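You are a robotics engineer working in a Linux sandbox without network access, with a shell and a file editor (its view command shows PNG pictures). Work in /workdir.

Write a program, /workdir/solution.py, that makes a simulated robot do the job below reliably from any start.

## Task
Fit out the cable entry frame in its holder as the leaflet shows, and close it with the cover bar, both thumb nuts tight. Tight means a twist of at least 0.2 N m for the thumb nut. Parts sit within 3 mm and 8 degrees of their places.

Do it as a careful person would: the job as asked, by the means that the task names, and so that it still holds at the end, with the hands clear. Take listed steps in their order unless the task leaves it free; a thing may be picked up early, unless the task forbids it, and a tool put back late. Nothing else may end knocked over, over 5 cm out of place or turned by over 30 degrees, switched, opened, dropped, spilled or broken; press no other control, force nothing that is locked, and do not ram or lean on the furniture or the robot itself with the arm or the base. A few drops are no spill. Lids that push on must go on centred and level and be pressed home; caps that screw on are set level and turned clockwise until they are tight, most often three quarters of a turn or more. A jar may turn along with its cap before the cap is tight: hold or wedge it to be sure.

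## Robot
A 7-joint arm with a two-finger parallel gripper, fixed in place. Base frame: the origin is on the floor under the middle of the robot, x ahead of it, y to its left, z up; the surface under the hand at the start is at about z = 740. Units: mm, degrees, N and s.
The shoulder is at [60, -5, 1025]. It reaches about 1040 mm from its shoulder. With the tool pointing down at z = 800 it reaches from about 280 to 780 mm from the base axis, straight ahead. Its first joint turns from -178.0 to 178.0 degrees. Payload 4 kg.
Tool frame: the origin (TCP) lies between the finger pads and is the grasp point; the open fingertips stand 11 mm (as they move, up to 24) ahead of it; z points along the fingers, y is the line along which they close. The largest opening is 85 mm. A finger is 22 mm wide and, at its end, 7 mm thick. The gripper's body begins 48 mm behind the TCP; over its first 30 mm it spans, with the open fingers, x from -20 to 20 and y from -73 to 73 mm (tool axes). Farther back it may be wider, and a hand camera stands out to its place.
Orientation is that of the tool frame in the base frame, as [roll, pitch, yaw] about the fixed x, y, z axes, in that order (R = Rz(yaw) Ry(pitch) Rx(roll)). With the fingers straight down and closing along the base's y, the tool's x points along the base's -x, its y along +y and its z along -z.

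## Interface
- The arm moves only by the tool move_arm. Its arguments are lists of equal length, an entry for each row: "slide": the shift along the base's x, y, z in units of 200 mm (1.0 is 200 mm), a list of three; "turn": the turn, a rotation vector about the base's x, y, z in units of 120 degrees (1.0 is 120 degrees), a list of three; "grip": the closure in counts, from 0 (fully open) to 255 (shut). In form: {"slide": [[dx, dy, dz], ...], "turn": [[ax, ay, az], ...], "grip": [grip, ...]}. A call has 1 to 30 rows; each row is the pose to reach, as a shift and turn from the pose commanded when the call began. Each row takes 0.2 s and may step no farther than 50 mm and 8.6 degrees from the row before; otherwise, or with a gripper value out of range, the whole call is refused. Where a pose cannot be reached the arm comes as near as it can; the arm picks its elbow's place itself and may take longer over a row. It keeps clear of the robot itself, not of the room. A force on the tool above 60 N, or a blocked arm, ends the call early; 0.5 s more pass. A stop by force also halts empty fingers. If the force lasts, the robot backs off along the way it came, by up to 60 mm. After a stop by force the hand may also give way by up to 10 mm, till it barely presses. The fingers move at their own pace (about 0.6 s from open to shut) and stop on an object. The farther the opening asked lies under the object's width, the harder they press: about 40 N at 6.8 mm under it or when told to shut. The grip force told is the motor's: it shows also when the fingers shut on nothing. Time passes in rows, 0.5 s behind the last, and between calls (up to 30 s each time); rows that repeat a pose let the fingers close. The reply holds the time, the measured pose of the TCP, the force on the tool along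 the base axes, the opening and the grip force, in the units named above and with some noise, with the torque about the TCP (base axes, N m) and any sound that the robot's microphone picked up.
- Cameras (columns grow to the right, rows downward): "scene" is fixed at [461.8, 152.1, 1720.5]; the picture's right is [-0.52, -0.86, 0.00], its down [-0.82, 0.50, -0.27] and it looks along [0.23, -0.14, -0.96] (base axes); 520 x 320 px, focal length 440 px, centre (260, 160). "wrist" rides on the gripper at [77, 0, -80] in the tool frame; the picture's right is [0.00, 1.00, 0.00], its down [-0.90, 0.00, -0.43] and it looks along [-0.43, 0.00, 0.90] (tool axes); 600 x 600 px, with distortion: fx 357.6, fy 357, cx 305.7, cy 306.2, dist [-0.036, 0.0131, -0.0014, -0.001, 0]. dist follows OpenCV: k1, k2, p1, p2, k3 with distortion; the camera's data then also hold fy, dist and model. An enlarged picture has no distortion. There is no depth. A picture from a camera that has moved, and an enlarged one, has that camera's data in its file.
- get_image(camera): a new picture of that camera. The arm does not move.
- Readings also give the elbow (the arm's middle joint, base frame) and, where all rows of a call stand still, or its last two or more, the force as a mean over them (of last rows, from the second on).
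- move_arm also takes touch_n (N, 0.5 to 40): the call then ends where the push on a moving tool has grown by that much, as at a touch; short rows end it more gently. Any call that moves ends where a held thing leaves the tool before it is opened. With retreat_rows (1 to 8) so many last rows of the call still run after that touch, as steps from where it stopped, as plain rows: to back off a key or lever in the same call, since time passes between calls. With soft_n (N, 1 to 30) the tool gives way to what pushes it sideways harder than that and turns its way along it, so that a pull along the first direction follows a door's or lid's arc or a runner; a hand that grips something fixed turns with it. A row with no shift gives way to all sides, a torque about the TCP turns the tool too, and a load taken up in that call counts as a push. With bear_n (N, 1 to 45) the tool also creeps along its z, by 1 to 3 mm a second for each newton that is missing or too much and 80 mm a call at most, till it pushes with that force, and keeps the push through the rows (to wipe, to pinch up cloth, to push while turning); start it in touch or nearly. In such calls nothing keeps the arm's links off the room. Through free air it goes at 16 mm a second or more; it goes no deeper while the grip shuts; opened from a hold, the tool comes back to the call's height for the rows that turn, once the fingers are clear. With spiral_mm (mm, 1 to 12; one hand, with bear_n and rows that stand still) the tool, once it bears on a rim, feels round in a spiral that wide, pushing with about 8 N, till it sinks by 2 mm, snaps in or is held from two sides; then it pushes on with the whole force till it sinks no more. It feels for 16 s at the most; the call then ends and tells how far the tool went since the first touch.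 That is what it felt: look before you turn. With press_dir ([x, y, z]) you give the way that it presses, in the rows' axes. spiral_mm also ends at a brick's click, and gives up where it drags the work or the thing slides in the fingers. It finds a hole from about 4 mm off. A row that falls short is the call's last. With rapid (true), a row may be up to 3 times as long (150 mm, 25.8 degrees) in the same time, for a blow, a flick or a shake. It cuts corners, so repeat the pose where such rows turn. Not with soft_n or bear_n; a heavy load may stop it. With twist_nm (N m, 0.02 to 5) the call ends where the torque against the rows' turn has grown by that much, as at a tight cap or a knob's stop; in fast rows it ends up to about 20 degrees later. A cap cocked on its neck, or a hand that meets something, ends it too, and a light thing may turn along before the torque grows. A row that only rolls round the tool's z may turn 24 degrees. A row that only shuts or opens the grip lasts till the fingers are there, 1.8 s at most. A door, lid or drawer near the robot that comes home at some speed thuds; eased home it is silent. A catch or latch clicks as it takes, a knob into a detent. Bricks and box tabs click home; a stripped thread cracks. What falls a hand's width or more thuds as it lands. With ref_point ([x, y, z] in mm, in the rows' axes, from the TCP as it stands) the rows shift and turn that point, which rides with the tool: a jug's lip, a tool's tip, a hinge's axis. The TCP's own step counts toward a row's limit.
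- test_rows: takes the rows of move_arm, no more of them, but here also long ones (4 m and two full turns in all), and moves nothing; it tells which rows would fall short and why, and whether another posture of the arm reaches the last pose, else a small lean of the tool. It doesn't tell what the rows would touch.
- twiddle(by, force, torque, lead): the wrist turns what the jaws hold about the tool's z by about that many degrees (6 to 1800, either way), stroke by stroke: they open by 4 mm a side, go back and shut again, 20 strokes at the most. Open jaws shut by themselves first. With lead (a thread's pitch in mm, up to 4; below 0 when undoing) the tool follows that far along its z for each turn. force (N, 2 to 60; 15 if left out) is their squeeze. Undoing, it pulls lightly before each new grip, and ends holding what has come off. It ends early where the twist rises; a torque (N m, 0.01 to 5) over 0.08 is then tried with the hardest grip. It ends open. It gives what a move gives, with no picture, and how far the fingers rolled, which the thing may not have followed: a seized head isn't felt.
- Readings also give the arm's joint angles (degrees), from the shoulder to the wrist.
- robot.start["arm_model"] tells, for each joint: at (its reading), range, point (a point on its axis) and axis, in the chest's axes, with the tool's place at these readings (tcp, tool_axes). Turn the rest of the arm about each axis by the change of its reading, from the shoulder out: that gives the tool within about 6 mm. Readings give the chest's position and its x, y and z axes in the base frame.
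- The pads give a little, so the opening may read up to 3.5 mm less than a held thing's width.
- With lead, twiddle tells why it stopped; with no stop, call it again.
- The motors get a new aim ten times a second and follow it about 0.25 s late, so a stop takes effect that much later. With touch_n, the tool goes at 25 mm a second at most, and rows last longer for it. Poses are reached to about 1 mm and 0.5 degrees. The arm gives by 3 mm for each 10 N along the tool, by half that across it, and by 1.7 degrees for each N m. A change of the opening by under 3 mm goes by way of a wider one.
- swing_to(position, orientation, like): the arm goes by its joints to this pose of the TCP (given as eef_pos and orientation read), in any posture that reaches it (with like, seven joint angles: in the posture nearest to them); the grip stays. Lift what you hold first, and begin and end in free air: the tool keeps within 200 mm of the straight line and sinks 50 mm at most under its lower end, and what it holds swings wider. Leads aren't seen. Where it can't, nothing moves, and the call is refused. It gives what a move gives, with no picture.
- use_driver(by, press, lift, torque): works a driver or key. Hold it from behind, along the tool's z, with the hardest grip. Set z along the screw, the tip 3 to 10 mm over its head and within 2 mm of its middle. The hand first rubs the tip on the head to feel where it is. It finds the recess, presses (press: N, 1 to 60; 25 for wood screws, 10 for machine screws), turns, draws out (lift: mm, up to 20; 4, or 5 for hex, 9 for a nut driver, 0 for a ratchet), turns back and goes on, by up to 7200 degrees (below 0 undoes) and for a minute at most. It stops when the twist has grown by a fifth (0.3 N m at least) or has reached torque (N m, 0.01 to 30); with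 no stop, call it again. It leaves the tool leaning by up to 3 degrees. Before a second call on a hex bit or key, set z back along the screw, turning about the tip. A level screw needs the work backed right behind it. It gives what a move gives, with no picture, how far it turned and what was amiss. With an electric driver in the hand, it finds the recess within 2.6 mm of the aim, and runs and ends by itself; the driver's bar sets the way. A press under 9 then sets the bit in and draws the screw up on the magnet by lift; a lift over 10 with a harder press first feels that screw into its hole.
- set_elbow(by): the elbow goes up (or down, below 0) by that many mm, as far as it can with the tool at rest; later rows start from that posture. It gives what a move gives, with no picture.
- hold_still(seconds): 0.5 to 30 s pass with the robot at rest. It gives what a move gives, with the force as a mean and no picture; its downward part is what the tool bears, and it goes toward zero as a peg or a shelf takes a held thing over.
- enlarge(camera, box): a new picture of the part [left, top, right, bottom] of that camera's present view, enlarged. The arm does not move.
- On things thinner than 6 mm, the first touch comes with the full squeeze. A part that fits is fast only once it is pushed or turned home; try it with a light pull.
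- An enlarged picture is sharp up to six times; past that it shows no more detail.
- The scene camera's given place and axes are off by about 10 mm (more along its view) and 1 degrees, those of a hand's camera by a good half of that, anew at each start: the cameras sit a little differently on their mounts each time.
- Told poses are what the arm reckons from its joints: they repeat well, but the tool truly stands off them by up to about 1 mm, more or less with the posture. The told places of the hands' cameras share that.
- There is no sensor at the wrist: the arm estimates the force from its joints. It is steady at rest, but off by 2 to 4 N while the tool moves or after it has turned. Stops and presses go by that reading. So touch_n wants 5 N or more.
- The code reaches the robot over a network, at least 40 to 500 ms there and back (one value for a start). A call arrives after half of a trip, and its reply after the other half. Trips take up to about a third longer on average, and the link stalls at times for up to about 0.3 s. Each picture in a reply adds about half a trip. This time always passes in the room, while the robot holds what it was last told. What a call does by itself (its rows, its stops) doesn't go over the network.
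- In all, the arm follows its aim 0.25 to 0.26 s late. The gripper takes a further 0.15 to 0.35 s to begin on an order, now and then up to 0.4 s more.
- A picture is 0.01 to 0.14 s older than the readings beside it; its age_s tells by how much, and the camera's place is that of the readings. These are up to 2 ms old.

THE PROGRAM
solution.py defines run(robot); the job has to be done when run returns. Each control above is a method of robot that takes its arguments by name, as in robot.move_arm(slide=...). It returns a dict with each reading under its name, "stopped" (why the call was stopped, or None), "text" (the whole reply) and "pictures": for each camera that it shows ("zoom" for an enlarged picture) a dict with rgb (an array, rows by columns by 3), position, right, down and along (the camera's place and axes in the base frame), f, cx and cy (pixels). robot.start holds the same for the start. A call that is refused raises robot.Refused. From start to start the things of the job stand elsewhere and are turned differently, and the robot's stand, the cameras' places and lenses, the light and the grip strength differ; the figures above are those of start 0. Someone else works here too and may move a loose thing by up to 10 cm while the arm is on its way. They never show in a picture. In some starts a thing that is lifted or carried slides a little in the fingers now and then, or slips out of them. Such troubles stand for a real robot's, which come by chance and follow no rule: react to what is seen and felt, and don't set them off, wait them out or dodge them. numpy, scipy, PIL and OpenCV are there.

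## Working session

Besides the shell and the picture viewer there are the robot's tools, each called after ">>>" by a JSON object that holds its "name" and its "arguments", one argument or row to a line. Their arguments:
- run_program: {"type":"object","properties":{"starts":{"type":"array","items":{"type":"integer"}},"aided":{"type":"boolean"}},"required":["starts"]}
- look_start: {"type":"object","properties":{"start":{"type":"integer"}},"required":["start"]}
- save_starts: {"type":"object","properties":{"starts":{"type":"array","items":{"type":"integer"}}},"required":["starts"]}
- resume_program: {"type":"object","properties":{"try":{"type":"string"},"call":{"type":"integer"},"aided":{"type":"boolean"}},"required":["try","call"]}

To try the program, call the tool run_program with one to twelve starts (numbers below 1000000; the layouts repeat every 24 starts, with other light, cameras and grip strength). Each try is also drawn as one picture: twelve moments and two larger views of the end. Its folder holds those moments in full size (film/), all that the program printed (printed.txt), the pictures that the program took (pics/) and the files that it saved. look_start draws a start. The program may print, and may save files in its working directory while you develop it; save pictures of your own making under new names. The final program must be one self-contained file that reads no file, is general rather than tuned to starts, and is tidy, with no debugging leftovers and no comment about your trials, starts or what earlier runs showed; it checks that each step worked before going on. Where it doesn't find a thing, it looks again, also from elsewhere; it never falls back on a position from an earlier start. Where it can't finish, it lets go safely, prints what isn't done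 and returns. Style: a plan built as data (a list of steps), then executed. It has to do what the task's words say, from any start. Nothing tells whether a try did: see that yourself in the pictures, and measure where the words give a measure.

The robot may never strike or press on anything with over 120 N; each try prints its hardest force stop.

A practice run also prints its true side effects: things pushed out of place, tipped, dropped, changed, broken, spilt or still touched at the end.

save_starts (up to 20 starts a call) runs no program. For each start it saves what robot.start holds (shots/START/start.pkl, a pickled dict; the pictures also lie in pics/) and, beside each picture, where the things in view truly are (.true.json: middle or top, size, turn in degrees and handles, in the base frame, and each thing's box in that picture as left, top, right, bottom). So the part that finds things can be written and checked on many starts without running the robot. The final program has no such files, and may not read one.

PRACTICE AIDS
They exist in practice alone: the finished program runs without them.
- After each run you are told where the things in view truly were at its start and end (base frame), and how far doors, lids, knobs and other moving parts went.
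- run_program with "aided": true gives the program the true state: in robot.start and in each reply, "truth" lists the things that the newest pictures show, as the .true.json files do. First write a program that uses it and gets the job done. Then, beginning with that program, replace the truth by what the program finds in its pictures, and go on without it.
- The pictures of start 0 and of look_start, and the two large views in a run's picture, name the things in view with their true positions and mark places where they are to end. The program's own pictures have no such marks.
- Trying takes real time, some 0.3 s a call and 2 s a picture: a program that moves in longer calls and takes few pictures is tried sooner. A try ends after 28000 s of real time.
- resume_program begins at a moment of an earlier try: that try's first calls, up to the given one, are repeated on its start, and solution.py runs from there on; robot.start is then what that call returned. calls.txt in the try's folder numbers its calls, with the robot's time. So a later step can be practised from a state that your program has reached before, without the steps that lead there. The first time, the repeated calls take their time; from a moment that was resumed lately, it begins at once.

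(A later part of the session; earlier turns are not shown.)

View /tmp/m.png

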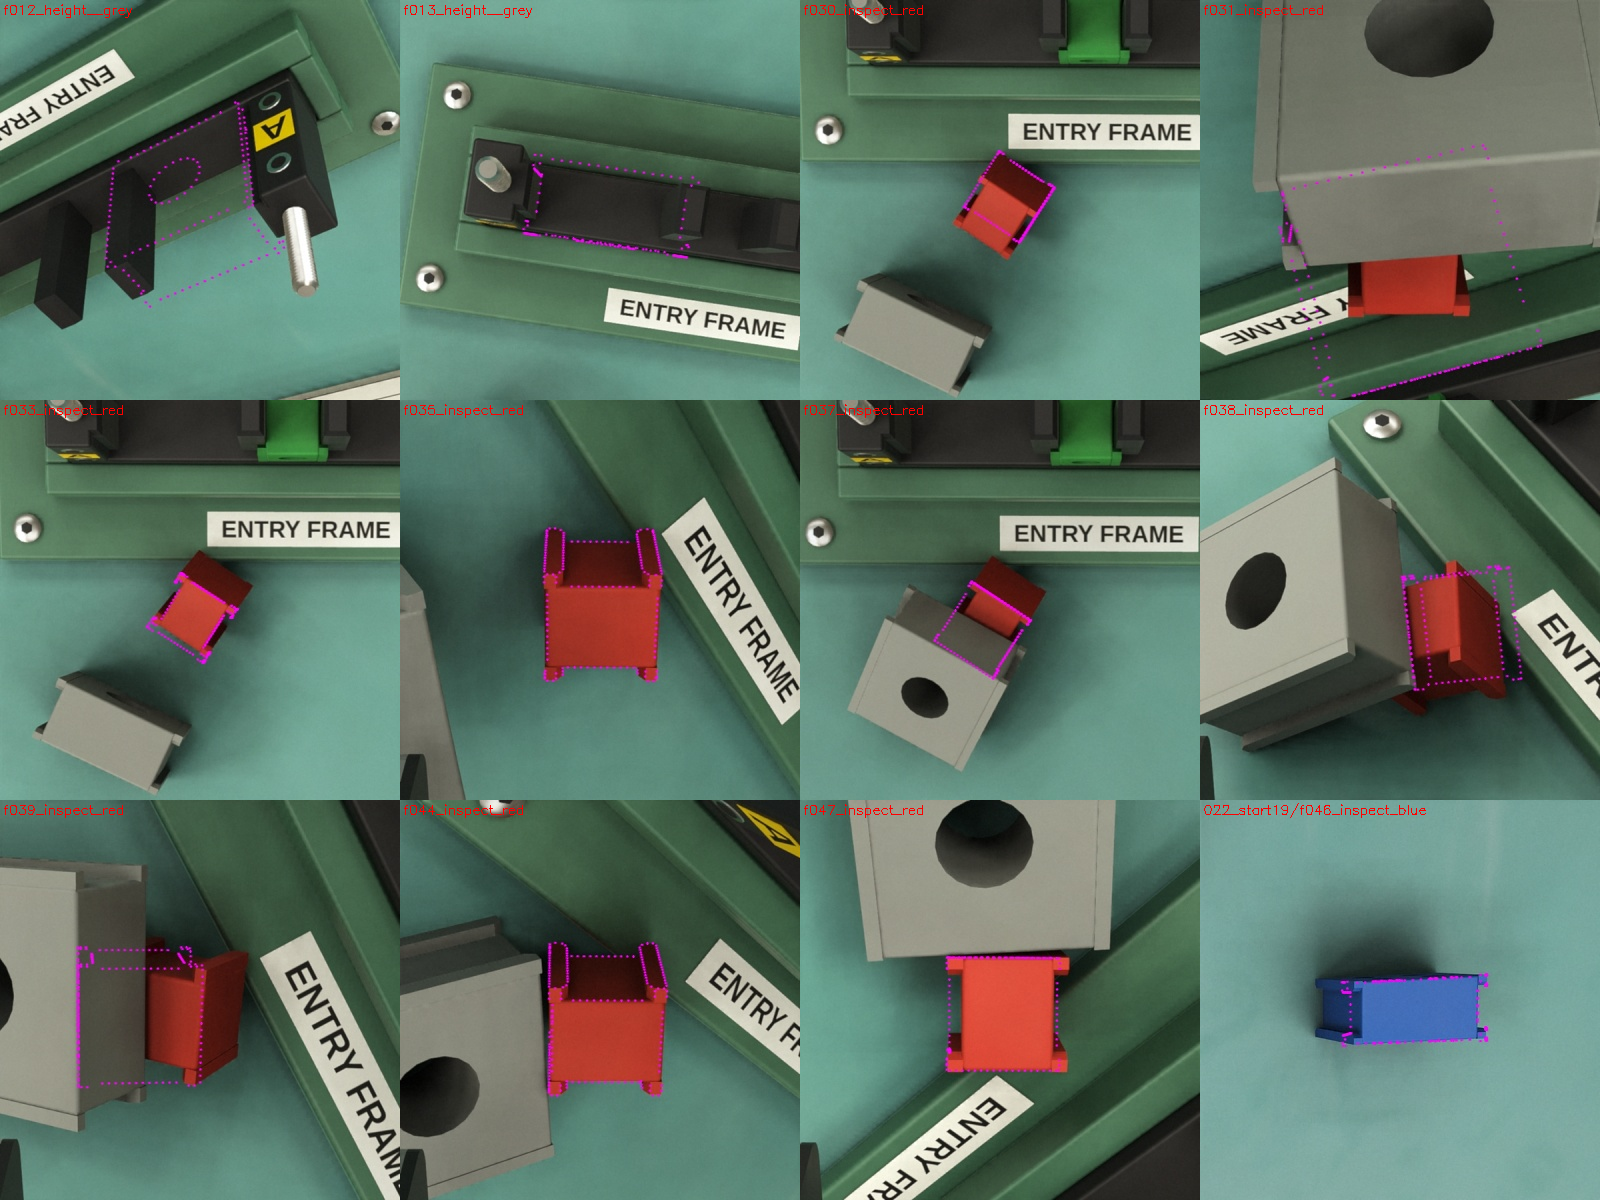

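```bash
cd /workdir && wc -l src/*.py && cat mk.sh && cat src/a_model.py src/b_vision.py
```

```text
  312 src/a_model.py
  302 src/b_vision.py
  173 src/c_hand.py
  100 src/d_grasp.py
  444 src/e_job.py
   98 src/z_dev.py
 1429 total
#!/bin/bash
cd /workdir; if [ "$1" = final ]; then cat src/[a-e]_*.py > solution.py; else cat src/[a-e]_*.py src/z_dev.py $1 > solution.py; fi; python3 -c "import solution" && wc -l solution.py; rm -rf __pycache__
"""Fits out a cable entry frame: four grommets, the cover bar and two thumb nuts.

Things are found by their colour in the hand camera and measured by laying their
edges over enlarged pictures. Each part is measured again in the fingers before
it goes in, and in its seat afterwards. Units: mm, degrees, N and N m.
"""
from collections.abc import Callable
from contextlib import suppress
from dataclasses import dataclass
from functools import cached_property
from itertools import product

import cv2
import numpy as np
from numpy.linalg import inv, norm
from scipy.spatial.transform import Rotation


# ---------------------------------------------------------------- geometry

X, Y, Z = np.eye(3)
DOWN = np.diag([-1.0, 1.0, -1.0])  # the tool's axes: fingers down, heading 0
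SIDES = (-1, 1)


def rot(vector):
    return Rotation.from_rotvec(vector, degrees=True).as_matrix()


def rotvec(axes):
    return Rotation.from_matrix(axes).as_rotvec(degrees=True)


def pose(at=(0, 0, 0), axes=np.eye(3)):
    result = np.eye(4)
    result[:3, :3], result[:3, 3] = axes, at
    return result


def apply(where, points):
    return np.asarray(points, float) @ where[:3, :3].T + where[:3, 3]


def moved(where, shift=(0, 0, 0), turn=(0, 0, 0)):
    """The pose shifted, and turned about its own origin."""
    return pose(where[:3, 3] + shift, rot(turn) @ where[:3, :3])


def unit(vector):
    return vector / np.maximum(norm(vector, axis=-1, keepdims=True), 1e-9)


def angle(a, b):
    return np.degrees(np.arccos(np.clip(unit(a) @ unit(b), -1, 1)))


def turn_onto(a, b):
    return unit(np.cross(a, b)) * angle(a, b)


def bearing(vector):
    return np.degrees(np.arctan2(vector[1], vector[0]))


def wrapped(degrees, about=0.0, period=360.0):
    return about + (degrees - about + period / 2) % period - period / 2


def span(extent, step):
    count = int(extent / step)
    return np.arange(-count, count + 1) * float(step)


def lattice(xs, ys, zs):
    return np.array(list(product(xs, ys, zs)), float)


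# ---------------------------------------------------------------- shapes

class Shape:
    """Points along a thing's edges, and the solids that may hide such points."""

    def __init__(self, spacing):
        self.spacing = spacing
        self.points, self.tangents = np.empty((0, 3)), np.empty((0, 3))
        self.weights = np.empty(0)
        self.boxes, self.drums = [], []

    def _add(self, points, tangents, weight):
        self.points = np.vstack([self.points, points])
        self.tangents = np.vstack([self.tangents, np.broadcast_to(tangents, points.shape)])
        self.weights = np.r_[self.weights, np.broadcast_to(weight, len(points))]

    def line(self, start, end, weight=1.0):
        along = np.subtract(end, start, dtype=float)
        count = max(1, int(norm(along) / self.spacing))
        shares = np.arange(1, count + 1)[:, None] / (count + 1)
        self._add(start + shares * along, unit(along), weight)

    def loop(self, corners, weight=1.0):
        for start, end in zip(corners, corners[1:] + corners[:1]):
            self.line(start, end, weight)

    def rectangle(self, xs, ys, z, weight=1.0):
        self.loop([(xs[i], ys[j], z) for i, j in ((0, 0), (1, 0), (1, 1), (0, 1))], weight)

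    def ring(self, centre, radius, plane=(X, Y), weight=1.0):
        count = max(10, int(2 * np.pi * radius / self.spacing))
        a = np.linspace(0, 2 * np.pi, count, endpoint=False)[:, None]
        u, v = plane
        self._add(centre + radius * (np.cos(a) * u + np.sin(a) * v),
                  np.cos(a) * v - np.sin(a) * u, weight)

    def solid(self, xs, ys, zs):
        self.boxes.append(np.sort(np.array([xs, ys, zs], float)).T)

    def block(self, xs, ys, zs):
        self.solid(xs, ys, zs)
        for z in zs:
            self.rectangle(xs, ys, z)
        for x, y in product(xs, ys):
            self.line((x, y, zs[0]), (x, y, zs[1]))

    def drum(self, x, radius, zs):
        self.drums.append((x, radius, *zs))

    @cached_property
    def hulls(self):
        """All solids as boxes."""
        return self.boxes + [np.array([(x - r, -r, low), (x + r, r, high)])
                             for x, r, low, high in self.drums]

    @cached_property
    def filling(self):
        """Points well inside the first solid."""
        low, high = self.hulls[0]
        shares = np.linspace(0.2, 0.8, 6)
        return low + lattice(shares, shares, shares) * (high - low)

    def hides(self, points, eye, slack=0.12):
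        """Which points lie behind this shape, seen from the eye."""
        rays = eye - points
        rays[np.abs(rays) < 1e-9] = 1e-9
        hidden = np.zeros(len(points), bool)
        for low, high in self.boxes:
            a, b = (low + slack - points) / rays, (high - slack - points) / rays
            hidden |= np.minimum(a, b).max(1).clip(min=0) < np.maximum(a, b).min(1).clip(max=1)
        for x, radius, low, high in self.drums:
            a, b = ((z - points[:, 2]) / rays[:, 2] for z in (low + slack, high - slack))
            enter, leave = np.minimum(a, b).clip(min=0), np.maximum(a, b).clip(max=1)
            flat, way = points[:, :2] - (x, 0), rays[:, :2]
            nearest = (-(flat * way).sum(1) / (way * way).sum(1)).clip(enter, leave)
            hidden |= (enter < leave) & (norm(flat + nearest[:, None] * way, axis=1) < radius - slack)
        return hidden

    def outline(self, eye):
        """The edges that show from the eye: points, tangents and weights."""
        edges = Shape(self.spacing)
        edges._add(self.points, self.tangents, self.weights)
        for (x, radius, low, high), side in product(self.drums, SIDES):
            flat = eye[:2] - (x, 0)
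            a = np.arctan2(flat[1], flat[0]) + side * np.arccos(radius / max(norm(flat), radius))
            foot = np.array([x + radius * np.cos(a), radius * np.sin(a), low])
            edges.line(foot, foot + (high - low) * Z)
        keep = ~self.hides(edges.points, eye)
        return edges.points[keep], edges.tangents[keep], edges.weights[keep]

    def distance(self, points):
        """How far the nearest of the points is from the solids; below 0 inside."""
        return min(np.maximum(low - points, points - high).max(1).min() for low, high in self.hulls)


# The frame's origin is on the table under its middle; x points away from the post marked A.
FLOOR, RIM, STUD_TOP, STUD_X = 23.9, 65.9, 92.3, 66.15
BAR_HEIGHT, NUT_HEIGHT = 10.8, 15.0


def frame_shape():
    shape, faces = Shape(2.5), (-9.8, 9.8)
    shape.solid((-74, 74), faces, (8, FLOOR))
    for y in faces:
        shape.line((-62, y, FLOOR), (53.4, y, FLOOR), weight=0.5)
    for xs in ((-74, -62), (53.4, 74)):  # the posts
        shape.solid(xs, faces, (8, RIM))
        shape.rectangle(xs, faces, RIM)
        for x, y in product(xs, faces):
            shape.line((x, y, FLOOR), (x, y, RIM))
    for xs in ((-63, -58.35), (-20.15, -12.6), (4.45, 12), (50.1, 54.4)):  # the tongues
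        shape.solid(xs, (-6.6, 6.6), (8, RIM))
        for x, y in product(xs, (-6.6, 6.6)):
            shape.line((x, y, FLOOR), (x, y, RIM - 5))
    for side in SIDES:  # the studs
        shape.drum(side * STUD_X, 3, (RIM, STUD_TOP - 2))
        shape.ring((side * STUD_X, 0, STUD_TOP), 2, weight=0.5)
    return shape


def with_holder(shape):
    for half_x, half_y, top in ((99.6, 39.35, 6.5), (81.55, 19.75, 19.4)):
        shape.solid((-half_x, half_x), (-half_y, half_y), (0, top))
        shape.rectangle((-half_x, half_x), (-half_y, half_y), top, weight=0.15)
    shape.rectangle((-32.15, 32.15), (-35.6, -24.5), 8.3)  # the label
    for i, j in product(SIDES, SIDES):  # the screws
        shape.ring((90.4 * i, 30.1 * j, 8.6), 4.2, weight=0.5)
    return shape


def grommet_shape(size, holes=()):
    """A block with rounded edges and two flanges down either side; holes are (x, z, radius)."""
    shape = Shape(size / 35)
    half, body = size / 2, size / 2 - 2.5
    shape.solid((-body, body), (-9.55, 9.55), (0.45 - half, half - 0.45))
    for i, j in product(SIDES, SIDES):
        z = j * (half - 0.45)
        shape.line((i * body, -6.5, z), (i * body, 6.5, z), weight=0.4)
        shape.line((1 - body, i * 9.55, z), (body - 1, i * 9.55, z), weight=0.4)
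        shape.solid((i * (body - 0.5), i * half), (j * 6.85, j * 10.05), (-half, half))
        profile = [(6.85, half - 1.6), (8, half), (10.05, half)]
        profile += [(y, -z) for y, z in reversed(profile)]
        shape.loop([(i * half, j * y, z) for y, z in profile])
        for y, z in profile[1:5]:
            shape.line((i * body, j * y, z), (i * half, j * y, z))
    for (x, z, radius), side in product(holes, SIDES):
        shape.ring((x, side * 9.9, z), radius, plane=(X, Z))
    return shape


def bar_shape():
    shape = Shape(1.5)
    shape.block((-74, 74), (-9.93, 9.93), (-BAR_HEIGHT / 2, BAR_HEIGHT / 2))
    for i, j in product(SIDES, SIDES):
        shape.ring((i * STUD_X, 0, j * BAR_HEIGHT / 2), 3.65, weight=2)
    return shape


def nut_shape():
    shape = Shape(0.6)
    for radius, zs, weight in ((13.15, (-1.5, 7.5), 1), (7.5, (-7.5, -1.5), 0.3)):  # head and collar
        shape.drum(0, radius, zs)
        for z in zs:
            shape.ring((0, 0, z), radius, weight=weight)
    for radius, z in ((3.3, 7.5), (4.25, -7.5)):  # the bore
        shape.ring((0, 0, z), radius, weight=3)
    return shape


def fingertip(opening):
    """How far the fingertips stand ahead of the TCP."""
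    return np.sqrt(57.15 ** 2 - (opening / 2 - 5.6) ** 2) - 32.65


def pads_shape(opening):
    """The bright sides of the finger pads, which face the camera."""
    shape = Shape(0.8)
    front, back = fingertip(opening) - 3.1, fingertip(opening) - 37.65
    for side in SIDES:
        inner, outer = side * (opening / 2 + 1.8), side * (opening / 2 + 6.92)
        shape.loop([(11, inner, front), (11, outer, front), (11, outer, back), (11, inner, back)])
    return shape


def gripper_shape(opening):
    shape = Shape(8)
    tip, inner = fingertip(opening), opening / 2 + 0.3
    for side in SIDES:
        for half_x, thickness, zs in ((11, 7, (tip - 38, tip)), (8, 14, (tip - 42, tip - 8)),
                                      (14, 17, (-50, tip - 39)), (14, 36, (-50, tip - 47))):
            shape.block((-half_x, half_x), (side * inner, side * (inner + thickness)), zs)
    shape.block((-20, 20), (-64, 64), (-80, -61))
    shape.block((-38, 38), (-45, 45), (-150, -78))
    return shape


@dataclass(frozen=True, eq=False)
class Part:
    """A kind of loose part. Its origin is its middle; it goes in with its z up."""
    name: str
    colour: str
    shape: Shape
    size: tuple
    grip_depth: float      # how far the fingertips reach past its middle
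    mouth: float = RIM     # the height at which its guides begin
    caught: float = 10     # how far it must be down its guides before it is let go
    proud: float = 2.5     # how far over its seat it may stand once it is let go
    room_below: float = 0  # for the fingertips, where it lies on a rest
    round: bool = False

    @property
    def radius(self):
        return norm(self.shape.points, axis=1).max()

    @property
    def rests(self):
        """The ways in which it can lie on a level surface."""
        turns = (0 * X, 47 * X, 90 * X, 180 * X) if self.round else (0 * X, 90 * X, 90 * Y)
        return [rot(turn) for turn in turns if np.abs(rot(turn)[2]) @ self.size < 60]

    def headings(self, rest):
        """Its axes as it lies in that way, for enough headings to cover all."""
        if self.round and abs(rest[2, 2]) > 0.99:
            return [rest]
        return [rot(yaw * Z) @ rest for yaw in np.arange(0, 360 if self.round else 180, 160 / self.radius)]


BARE_FRAME, FRAME = frame_shape(), with_holder(frame_shape())
GREY = Part("large grey grommet", "grey", grommet_shape(42, [(0, 0, 8)]), (42, 20, 42), 11)
BLUE = Part("large blue grommet", "blue",
            grommet_shape(42, [(8.5 * i, 8.5 * j, 4) for i, j in product(SIDES, SIDES)]), (42, 20, 42), 11)
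GREEN = Part("small green grommet", "green", grommet_shape(21, [(0, 0, 4.5)]), (21, 20, 21), 7)
RED = Part("small red grommet", "red", grommet_shape(21), (21, 20, 21), 7)
BAR = Part("cover bar", "black", bar_shape(), (148, 20, BAR_HEIGHT), 8, STUD_TOP, room_below=7)
NUT = Part("thumb nut", "brass", nut_shape(), (26, 26, NUT_HEIGHT), 5.5, STUD_TOP, caught=5, proud=11, round=True)


# ---------------------------------------------------------------- pictures

class Picture:
    """A picture without distortion from the hand's camera."""

    def __init__(self, data, tool, mount, opening):
        self.rgb = np.asarray(data["rgb"], np.float32)
        self.smooth = cv2.GaussianBlur(self.rgb, (0, 0), 1.0)
        self.f, self.centre = data["f"], np.array([data["cx"], data["cy"]])
        self.tool, self.camera = tool, tool @ mount
        self.eye = self.camera[:3, 3]
        self.gripper = (gripper_shape(opening), tool)

    def project(self, points, camera=None):
        local = apply(inv(self.camera if camera is None else camera), points)
        return local[..., :2] / local[..., 2:].clip(min=1) * self.f + self.centre

    def at_height(self, pixel, z):
        ray = self.camera[:3, :3] @ np.r_[(pixel - self.centre) / self.f, 1]
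        return self.eye + ray * (z - self.eye[2]) / ray[2]

    def scale(self, point):
        """Pixels to the mm at that point."""
        return self.f / max(apply(inv(self.camera), point)[2], 30)

    def contains(self, pixels, margin=0):
        return ((pixels >= margin) & (pixels < np.array(self.rgb.shape[1::-1]) - 1 - margin)).all(-1)

    def look_up(self, layer, points):
        """The layer's values where the points appear; zero outside the picture."""
        pixels = self.project(points)
        inside = self.contains(pixels)
        index = np.rint(pixels * inside[..., None]).astype(int)
        values = layer[index[..., 1], index[..., 0]]
        values[~inside] = 0
        return values

    def shows(self, points, blockers):
        keep = self.contains(self.project(points), margin=4)
        for shape, where in blockers:
            keep &= ~shape.hides(apply(inv(where), points), apply(inv(where), self.eye))
        return keep

    def outline(self, shape, where, blockers):
        """The edge points that should show, with their normals in the picture and their weights."""
        local, tangents, weights = shape.outline(apply(inv(where), self.eye))
        points = apply(where, local)
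        along = self.project(apply(where, local + 0.1 * tangents)) - self.project(points)
        foreshortening = (norm(along, axis=1) / (0.1 * self.scale(where[:3, 3]))).clip(max=1)
        normals = unit(along)[:, ::-1] * (-1, 1)
        keep = self.shows(points, blockers)
        return local[keep], normals[keep], (weights * foreshortening)[keep]

    @cached_property
    def faintest(self):
        """The least slope of colour that counts as an edge and not as grain."""
        return max(1.8, 2.5 * np.median(norm(np.diff(self.smooth[::4], axis=1), axis=2)))

    def edges_near(self, pixels, normals, reach):
        """How far along each normal the likeliest edge lies, and how clear it is, from 0 to 1."""
        steps = span(reach + 1.5, 0.5)
        profile = 0
        for aside in span(2, 1):
            at = (pixels + aside * normals[:, ::-1] * (-1, 1))[:, None] + steps[:, None] * normals[:, None]
            profile = profile + cv2.remap(self.smooth, at.astype(np.float32), None, cv2.INTER_LINEAR,
                                          borderMode=cv2.BORDER_REPLICATE) / 5
        slope = norm(profile[:, 2:] - profile[:, :-2], axis=2)
        before, here, after = slope[:, :-2], slope[:, 1:-1], slope[:, 2:]
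        steps = steps[2:-2]
        peaks = (here > before) & (here >= after) & (here > self.faintest)
        best = (peaks * np.sqrt(here) * np.exp(-1.4 * (steps / reach) ** 2)).argmax(1)
        before, here, after, found = (a[np.arange(len(best)), best] for a in (before, here, after, peaks))
        fraction = 0.25 * (before - after) / np.minimum(before - 2 * here + after, -1e-6)
        return (steps[best] + fraction) * found, (here / (3 * self.faintest)).clip(max=1) * found

    def edge_field(self, blur):
        """Edges as complex numbers: twice the normal's direction, and a length of up to 1."""
        soft = cv2.GaussianBlur(self.rgb, (0, 0), blur) * 2.5 * blur
        slope = np.gradient(soft, axis=1) + 1j * np.gradient(soft, axis=0)
        strength = np.sqrt((np.abs(slope) ** 2).sum(2)) + 1e-6
        return (slope ** 2).sum(2) / (strength * (strength + 25))


def colour_masks(picture, white, table):
    """Masks by colour name, given how white and the table look in this light."""
    rgb = cv2.GaussianBlur(picture.rgb, (0, 0), 0.8) / white + 1e-3
    hue, saturation, value = cv2.split(cv2.cvtColor(rgb.astype(np.float32), cv2.COLOR_RGB2HSV))
    tint, neutral, table_tint = unit(rgb), unit(np.ones(3)), unit(table / white)
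    off_table, off_neutral = norm(tint - table_tint, axis=2), norm(tint - neutral, axis=2)
    bare = (off_table < 0.17) & (off_table < off_neutral)
    value /= np.median(value[bare] if bare.mean() > 0.03 else value)
    lit = value > 0.12
    return {
        "table": bare & (value > 0.35),
        "red": lit & (saturation > 0.45) & (np.abs(wrapped(hue)) < 18),
        "brass": lit & (saturation > 0.3) & (hue > 22) & (hue < 85),
        "green": lit & (saturation > 0.45) & (hue > 90) & (hue < 142),
        "blue": lit & (saturation > 0.45) & (hue > 205) & (hue < 250),
        "grey": (off_neutral < 0.07) & ~bare & (value > 0.28) & (value < 1.15),
        "black": (value < 0.25) | ((value < 0.65) & (off_neutral < 0.1) & ~bare),
    }


# ---------------------------------------------------------------- fitting shapes to pictures

@dataclass
class Fit:
    """A shape's pose, and the edges of the picture that bear it out."""
    picture: Picture
    where: np.ndarray
    support: float = 0.0  # the share of the expected edges that were found
    score: float = 0.0    # the same, with less for edges that lie a little off
    points: np.ndarray = None
    pixels: np.ndarray = None
    normals: np.ndarray = None
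    weights: np.ndarray = None

    def misses(self, where, camera=None):
        """How far each found edge lies from that of the shape at this pose, in mm."""
        pixels = self.picture.project(apply(where, self.points), camera)
        return ((pixels - self.pixels) * self.normals).sum(1) / self.picture.scale(self.where[:3, 3])


def solve(misses, weights, values, spread, tolerance, rounds=4):
    """Robust least squares over values that are expected within the spread of zero."""
    prior = np.diag(np.asarray(spread, float) ** -2)
    for _ in range(rounds):
        miss = misses(values)
        slopes = np.array([misses(values + step) - miss for step in 0.01 * np.eye(len(values))]) / 0.01
        weighted = slopes * weights / (tolerance ** 2 + miss ** 2)
        values = values - np.linalg.solve(weighted @ slopes.T + prior, weighted @ miss + prior @ values)
    return values


def refine(picture, shape, guess, blockers, spread, axes=np.eye(3), reach=2.0):
    """Lays the shape on the picture's edges. The spread is the guess's along and about the axes."""
    def place(values):
        return moved(guess, axes @ values[:3], axes @ values[3:])

    scale = picture.scale(guess[:3, 3])
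    near = max(0.4, 1.2 / scale)
    values = np.zeros(6)
    for width in np.geomspace(max(reach, 2 * near), 2 * near, 4):
        where = place(values)
        points, normals, weights = picture.outline(shape, where, blockers)
        if len(points) < 15:
            return Fit(picture, guess)
        pixels = picture.project(apply(where, points))
        offsets, clearness = picture.edges_near(pixels, normals, width * scale)
        fit = Fit(picture, where, points=points, pixels=pixels + offsets[:, None] * normals,
                  normals=normals, weights=120 * weights * clearness / weights.sum())
        values = solve(lambda v: fit.misses(place(v)), fit.weights, values, spread, width / 3)
    fit.where = place(values)
    closeness = (clearness > 0) * (1 - np.abs(fit.misses(fit.where)) / near).clip(min=0)
    fit.support = np.average(closeness > 0, weights=weights)
    fit.score = (fit.support + np.average(closeness, weights=weights)) / 2
    return fit


def match(picture, shape, guesses, shifts, step, blockers, spread, axes=np.eye(3), keep=3):
    """Tries each guess at each shift, refines the likeliest and gives the best fit."""
    field = picture.edge_field(max(1.0, 0.45 * step * picture.scale(guesses[0][:3, 3])))
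    ranked = []
    for guess in guesses:
        points, normals, weights = picture.outline(shape, guess, blockers)
        if len(points) < 15:
            continue
        some = slice(None, None, max(1, len(points) // 120))
        edges = picture.look_up(field, apply(guess, points[some]) + shifts[:, None])
        agreement = (edges * (normals[some] @ (1, -1j)) ** 2).real
        scores = np.average(agreement, axis=1, weights=weights[some])
        for _ in range(2):
            best = scores.argmax()
            ranked.append((scores[best], moved(guess, shifts[best])))
            scores[norm(shifts - shifts[best], axis=1) < 2.5 * step] = -1
    ranked.sort(key=lambda entry: -entry[0])
    fits = [refine(picture, shape, guess, blockers, spread, axes, 1.5 * step) for _, guess in ranked[:keep]]
    return max(fits, key=lambda fit: fit.score, default=Fit(picture, guesses[0]))


def sight_lattice(picture, point, extent, step, rises):
    """Shifts of the point sideways, and by these heights along the line of sight."""
    ray = (picture.eye - point) / (picture.eye - point)[2]
    return lattice(span(extent, step), span(extent, step), rises) @ np.array([X, Y, ray])


def polished(fit, shape, turns, blockers, spread):
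    """The better of the fit and one from a finer search around it."""
    shifts = sight_lattice(fit.picture, fit.where[:3, 3], 3, 1, span(12, 4))
    finer = match(fit.picture, shape, [moved(fit.where, turn=turn) for turn in turns], shifts, 1,
                  blockers, spread, keep=6)
    return max(fit, finer, key=lambda other: other.score)


def lying_fits(picture, part, point, blockers):
    """The best fit near the point for each way in which the part can lie level."""
    shifts, spread = sight_lattice(picture, point, 9, 1.5, span(10, 10)), [5, 5, 5, 1, 1, 10]
    for rest in part.rests:
        guesses = [pose(point, axes) for axes in part.headings(rest)]
        fit = match(picture, part.shape, guesses, shifts, 1.5, blockers, spread)
        yield polished(fit, part.shape, [0 * Z], blockers, spread)


def leaning_fits(picture, part, point, blockers, rises):
    """The same from a slower search, for a part that may lie on other things or lean on them."""
    step = max(2, part.radius / 20)
    shifts, spread = sight_lattice(picture, point, max(10, part.radius / 2), step, rises), [5, 5] + [10] * 4
    tilts = [rot(tilt) for tilt in lattice(span(45, 15), span(45, 15), [0]) if norm(tilt) < 25 + 21 * (not part.round)]
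    for rest in part.rests:
        guesses = [pose(point, tilt @ axes) for axes in part.headings(rest)[::2] for tilt in tilts]
        fit = match(picture, part.shape, guesses, shifts, step, blockers, spread, keep=8)
        yield polished(fit, part.shape, lattice(span(12, 6), span(12, 6), span(5, 5)), blockers, spread)


def find_pads(picture, opening):
    """Where the tool seems to be from a camera that may sit askew on its mount."""
    axes, fit = picture.camera[:3, :3], Fit(picture, picture.tool)
    for extent, step in ((21, 1.5), (2, 1)):
        guesses = [moved(fit.where, turn=turn * axes[:, 2]) for turn in span(1.5, 1.5)]
        shifts = lattice(span(extent, step), span(extent, step), span(1.7 * extent, 2 * step)) @ axes.T
        fit = match(picture, pads_shape(opening), guesses, shifts, step, [], [5] * 3 + [0.6] * 3, keep=6)
    return fit


def calibrate(mount, pad_fits, frame_fits):
    """The camera's pose on the tool and the level frame's pose that suit all fits together."""
    seen = frame_fits[-1].where
    frame = pose(seen[:3, 3], rot(bearing(seen[:3, 0]) * Z))

    def unpack(values):
        return moved(mount, values[:3], values[3:6]), moved(frame, values[6:9], values[9] * Z)

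    def misses(values):
        camera, where = unpack(values)
        return np.concatenate([fit.misses(np.eye(4), camera) for fit in pad_fits]
                              + [fit.misses(where, fit.picture.tool @ camera) for fit in frame_fits])

    weights = np.concatenate([3 * fit.weights for fit in pad_fits] + [fit.weights for fit in frame_fits])
    values = np.zeros(10)
    for tolerance in (5, 1, 0.3):
        values = solve(misses, weights, values, [8] * 3 + [1] * 3 + [20] * 4, tolerance)
    return unpack(values)


class Survey:
    """A picture taken straight down from high up, sorted into table, parts and larger things."""

    def __init__(self, picture, table_z, white, known):
        self.picture, self.table_z = picture, table_z
        self.scale = picture.f / (picture.eye[2] - table_z)
        self.in_sight = ~self.silhouette([picture.gripper], margin=8)
        self.table_colour = np.median(picture.rgb[self.in_sight], axis=0)
        masks = colour_masks(picture, white, self.table_colour)
        self.large = self._wider_than(~masks["table"] & ~self.silhouette(known), 95) & self.in_sight
        self.masks = {name: mask & self.in_sight & ~self.large for name, mask in masks.items()}
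        self.depth_in_large = self._depth(self.large)
        self.free_around = self._depth(cv2.medianBlur(np.uint8(self.masks["table"]), 5))

    def _depth(self, mask):
        return cv2.distanceTransform(np.uint8(mask), cv2.DIST_L2, 5) / self.scale

    def _wider_than(self, mask, width):
        """The parts of the mask that are so wide, if it goes on beyond the picture."""
        rim = int(width * self.scale)
        closed = cv2.morphologyEx(np.uint8(mask), cv2.MORPH_CLOSE, np.ones((3, 3)))
        cores = self._depth(np.pad(closed, rim, constant_values=1)) > width / 2
        return (self._depth(~cores) <= width / 2 + 2)[rim:-rim, rim:-rim]

    def silhouette(self, things, margin=2):
        mask = np.zeros(self.picture.rgb.shape[:2], np.uint8)
        for corners in (apply(where, lattice(*box.T)) for shape, where in things for box in shape.hulls):
            if apply(inv(self.picture.camera), corners)[:, 2].min() > 10:
                cv2.fillConvexPoly(mask, cv2.convexHull(np.int32(self.picture.project(corners))), 1)
        return cv2.dilate(mask, np.ones((2 * margin + 1,) * 2)) > 0

    def blobs(self, colour, size, known=()):
        """The middles of the patches that might be a thing of this size, the likeliest first."""
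        mask = self.masks[colour] & ~self.silhouette(known)
        mask = cv2.morphologyEx(np.uint8(mask), cv2.MORPH_CLOSE, np.ones((3, 3)))
        mask = cv2.morphologyEx(mask, cv2.MORPH_OPEN, np.ones((5, 5)))
        found = []
        for contour in cv2.findContours(mask, cv2.RETR_EXTERNAL, cv2.CHAIN_APPROX_SIMPLE)[0]:
            middle, sides, _ = cv2.minAreaRect(contour)
            ratios = (np.sort(sides) + 1) / self.scale / 1.15 / np.sort(size[:2])
            oddness = np.abs(np.log(ratios)).sum() + 1 - cv2.contourArea(contour) / max(np.prod(sides), 1)
            if oddness < 2:
                found.append((oddness, middle))
        return [np.array(middle) for _, middle in sorted(found)]

    def value_at(self, layer, points, height=0):
        return self.picture.look_up(layer, points * (1, 1, 0) + (self.table_z + height) * Z)

    def overlap(self, points, loose):
        """How deep the points reach into the leaning leaflet or the loose parts."""
        heights = (2 * self.value_at(self.depth_in_large, points)).clip(max=270)
        for part in loose:
            mask, height = self.masks[part.colour], part.size[2]
            under = self.value_at(mask, points) & self.value_at(mask, points, height)
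            heights = np.maximum(heights, height * under)
        return ((self.table_z + heights + 8 - points[:, 2]) * (heights > 0)).max(initial=0)
```

```bash
cd /workdir && cat src/c_hand.py src/d_grasp.py
```

```text
# ---------------------------------------------------------------- the hand

SHOULDER = np.array([60.0, -5.0, 1025.0])
WRIST = np.array([0.0, 0.0, -309.5])  # in the tool's frame
REACH = (280, 720)                    # from the shoulder to the wrist
PITCHES = (-32, 58)                   # beyond these, the camera or the wrist meets the table
FULLY_OPEN = 85.0


class Setback(Exception):
    """Something went wrong that another attempt may mend."""


def attitude(heading, pitch=0.0, roll=0.0):
    """The tool's axes. Pitch is about the line along which the fingers close and raises the camera."""
    return Rotation.from_euler("ZXY", [heading, roll, pitch], degrees=True).as_matrix() @ DOWN


def angles(axes):
    """The heading, pitch and roll of the tool's axes."""
    level = axes[:3, :3] @ DOWN
    return np.array([bearing(level[:, 1]) - 90, bearing((level[2, 2], -level[2, 0])),
                     90 - angle(level[:, 1], Z)])


def easy_heading(point):
    """The heading at which the last joint is in the middle of its range."""
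    return bearing(point - SHOULDER) - 180


def stretch(tool):
    return norm(apply(tool, WRIST) - SHOULDER)


def drawn_in(tool):
    """The tool's pose, drawn towards the shoulder if the arm would be stretched too far."""
    inward = unit((SHOULDER - apply(tool, WRIST)) * (1, 1, 0))
    return moved(tool, inward * 1.1 * max(0, stretch(tool) - REACH[1] - 4))


def at_level(tool, z):
    return drawn_in(moved(tool, (z - tool[2, 3]) * Z))


def grip_counts(opening):
    return int(round(255 * np.clip(1 - opening / FULLY_OPEN, 0, 1)))


def hand_points(opening):
    """Points on the outside of the gripper and its camera."""
    shape = gripper_shape(opening)
    shape.block((-20, 20), (-64, 64), (-80, -48))
    shape.block((40, 100), (-25, 25), (-110, -62))
    return shape.points


def camera_pose(data):
    axes = np.c_[data["right"], data["down"], data["along"]]
    return pose(data["position"], Rotation.from_matrix(axes).as_matrix())


class Hand:
    """The arm, the gripper and the camera on it."""

    def __init__(self, robot):
        self.robot, self.reading = robot, robot.start
        self.aim, self.grip = self.tool, 0  # as last commanded
        self.lens = robot.start["pictures"]["wrist"]
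        self.mount = self.told_mount = inv(self.tool) @ camera_pose(self.lens)

    @property
    def tool(self):
        axes = Rotation.from_euler("xyz", self.reading["orientation"], degrees=True).as_matrix()
        return pose(self.reading["eef_pos"], axes)

    @property
    def opening(self):
        return self.reading["grip_width"]

    @property
    def elbow_up(self):
        return abs(self.reading["joint angles"][2]) < 20

    def _follow(self, path, **options):
        reply = self.reading = self.robot.move_arm(
            slide=[((row[:3, 3] - self.aim[:3, 3]) / 200).tolist() for row in path],
            turn=[(rotvec(row[:3, :3] @ self.aim[:3, :3].T) / 120).tolist() for row in path],
            grip=[self.grip] * len(path), **options)
        end, tool = path[-1], self.tool
        shift, turn = tool[:3, 3] - end[:3, 3], rotvec(tool[:3, :3] @ end[:3, :3].T)
        arrived = not reply["stopped"] and "out of reach" not in reply["text"] and norm(shift) < 10
        self.aim = moved(end, 0.25 * shift, 0.25 * turn) if arrived else tool
        return arrived

    def move(self, target, opening=None, pace=40, **options):
        """Goes straight there at so many mm a row. Tells whether nothing stopped it."""
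        if opening is not None:
            self.grip = grip_counts(opening)
        start, end = self.aim[:3, 3], target[:3, 3]
        first, last = angles(self.aim), angles(target)
        first[0] = wrapped(first[0], easy_heading(start) + self.reading["joint angles"][6])
        slight = abs(wrapped(last[0] - first[0])) < 20
        last[0] = wrapped(last[0], first[0] if slight else easy_heading(end))
        rows = 1 + int(max(norm(end - start) / pace, np.abs(last - first).sum() / 8))
        path = [drawn_in(pose(start + share * (end - start), attitude(*first + share * (last - first))))
                for share in np.arange(1, rows + 1) / rows]
        legs = (path[i:i + 28] for i in range(0, rows, 28))
        return all(self._follow(leg + leg[-1:] * 2, **options) for leg in legs)

    def go(self, target, opening=None, pace=40):
        if not self.move(target, opening, pace):
            raise Setback("the arm was stopped on its way")

    def feel(self, target, force=8):
        """Goes slowly towards the target until it touches something. Gives the way that is left."""
        self.move(target, pace=3, touch_n=force)
        return norm(self.tool[:3, 3] - target[:3, 3])

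    def set_opening(self, opening):
        self.grip = grip_counts(opening)
        self._follow([self.aim] * 2)

    def raise_elbow(self):
        """Undoes the sideways drift of the elbow that comes with turning the hand."""
        if not self.elbow_up:
            self.reading = self.robot.set_elbow(by=100)

    def go_aloft(self, target):
        """Goes to a pose in free air and ends there with the elbow up."""
        arrived = self.move(target, FULLY_OPEN)
        self.raise_elbow()
        if not (arrived and self.elbow_up):
            orientation = Rotation.from_matrix(target[:3, :3]).as_euler("xyz", degrees=True)
            self.reading = self.robot.swing_to(position=target[:3, 3].tolist(), orientation=orientation.tolist(),
                                               like=[float(bearing(target[:3, 3])), 20, 0, 70, 0, 75, 0])
            self.aim = self.tool
            self.go(target)

    def look(self, centre=None, radius=None):
        """A picture of all that the camera sees, or an enlarged one of a ball in the room."""
        size = np.array(self.lens["rgb"].shape[1::-1])
        corner, sides = np.zeros(2), size
        if centre is not None:
            local = apply(inv(self.tool @ self.mount), centre)
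            scale = self.lens["f"] / max(local[2], 30)
            sides = np.full(2, int(np.clip(2 * radius * scale, size.max() / 6, size.min())))
            middle = local[:2] * scale + (self.lens["cx"], self.lens["cy"])
            corner = np.clip(middle - sides / 2, 0, size - sides).astype(int)
        box = [int(value) for value in (*corner, *(corner + sides))]
        data = self.robot.enlarge(camera="wrist", box=box)["pictures"]["zoom"]
        axes = camera_pose(data)[:3, :3] @ self.told_mount[:3, :3].T
        return Picture(data, pose(self.tool[:3, 3], axes), self.mount, self.opening)

    def spin(self, degrees, torque, lead):
        """Spins what is between the fingers clockwise. Gives how far, and whether it came to a stop."""
        self.reading = self.robot.twiddle(by=degrees, torque=torque, lead=lead)
        self.aim = self.tool
        return self.reading["fingers rolled"], bool(self.reading["stopped"])

    def wring(self, torque):
        """Turns clockwise with the hardest grip, in short tugs, until two of them have met this twist."""
        opening, met = self.opening, 0
        for turn in (64, *[8] * 12):
            self.set_opening(0)
            self._follow([moved(self.aim, turn=-part * Z) for part in range(8, turn + 1, 8)])
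            loaded = self.reading["torque"][2]
            self.set_opening(opening)  # the arm stays at rest, so the reading's offset stays the same
            met += loaded - self.reading["torque"][2] >= torque
            if met == 2:
                return True
        return False


# ---------------------------------------------------------------- grasps

LEAN_AT_FRAME = 14  # the most that the hand may lean as it puts a part in
FINGER_ROOM = 10    # by how much the fingers open wider than a part


@dataclass
class Grasp:
    tool: np.ndarray
    width: float


def squared(part, held, excess):
    """The part's pose in the hand once the fingers have shut on it, with so much excess width."""
    axes = held[:3, :3]
    if part.round:
        across = unit(Y - axes[:, 2] * axes[1, 2])
    else:
        across = max([*axes.T, *-axes.T], key=lambda axis: axis[1])
    turn = turn_onto(across, Y) * (excess < 0.6, 1, 1)
    return moved(held, -held[1, 3] * Y, turn)


def facing(part, held):
    """Of the poses in the hand that look alike, the one that is most nearly square with the tool."""
    if part.round:
        return pose(held[:3, 3], rot(turn_onto(-Z, held[:3, 2])) @ DOWN)
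    alike = [held] + [held @ pose(axes=rot(180 * axis)) for axis in (X, Y, Z)]
    return max(alike, key=lambda other: np.trace(other[:3, :3] @ DOWN))


def righting(part, held):
    """The pitch and roll of the tool at which the part, held with these axes, stands upright."""
    options = []
    for side in (1,) if part.round else SIDES:
        up = DOWN @ held[:3, 2] * side
        roll = 90 - angle(up, Y)
        pitch = wrapped(bearing((up[2], -up[0])), np.mean(PITCHES)) if abs(roll) < 60 else 0.0
        options.append((pitch, roll))
    return min(options, key=lambda option: abs(option[0] - np.mean(PITCHES)))


def goes_in(part, held):
    """Whether the part, held with these axes, can be put in without a new grasp."""
    lengthwise = part.round or abs(held[1, 1]) > 0.9
    return lengthwise and norm(righting(part, held)) <= LEAN_AT_FRAME


def awkwardness(part, held):
    """A cost for the leaning or the new grasps that a part held with these axes will need."""
    pitch, roll = righting(part, held)
    if goes_in(part, held):
        return np.hypot(pitch, roll)
    return 30 + abs(pitch - np.clip(pitch, *PITCHES)) + abs(roll)


def approaches(part, where, dislike):
    """The tool axes at which the fingers can close on the part, each with its cost and width."""
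    if part.round:
        turns = [rot(turn * Z) for turn in range(0, 360, 15)]
    else:
        turns = Rotation.create_group("O").as_matrix()
    found = []
    for turn in turns:
        width = part.size[1] if part.round else np.abs(turn[:, 1]) @ part.size
        heading, square, roll = angles(where[:3, :3] @ turn @ DOWN)
        twist = abs(wrapped(heading - easy_heading(where[:3, 3])))
        if width > 60 or abs(roll) > 46 or twist > 155 or (abs(square) > 46 and not part.round):
            continue
        for pitch in {*np.clip(square + span(24, 6), *PITCHES), *np.linspace(*PITCHES, 4)}:
            axes = attitude(heading, pitch, roll)
            cost = awkwardness(part, axes.T @ where[:3, :3]) + dislike(axes) + 0.05 * abs(pitch)
            found += [(cost + 1.5 * abs(skew) + 0.2 * abs(roll + skew), (heading, pitch, roll + skew), width)
                      for skew in span(24, 4)]
    return sorted(found)


def choose_grasp(part, where, table_z, crowding, dislike):
    """The grasp within reach that is least awkward and keeps the hand clearest of other things."""
    middle = where[:3, 3]
    floor = max(table_z, apply(where, part.shape.points)[:, 2].min() - part.room_below)
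    best, least = None, np.inf
    for cost, bearings, width in approaches(part, where, dislike):
        if cost >= least:
            break
        axes = attitude(*bearings)
        tool = pose(middle + axes[:, 2] * (part.grip_depth - fingertip(width)), axes)
        if not REACH[0] < stretch(tool) < REACH[1]:
            continue
        points = apply(tool, hand_points(width + FINGER_ROOM))
        rise = max(0, floor + 2 - points[:, 2].min())
        for extra in (0, 0.4 * part.grip_depth, 0.8 * part.grip_depth):
            total = cost + 1.5 * (rise + extra) + 15 * crowding(points + (rise + extra) * Z, part)
            if total < least:
                best, least = Grasp(moved(tool, (rise + extra) * Z), width), total
    if best is None:
        raise Setback(f"the {part.name} is out of reach")
    return best
```

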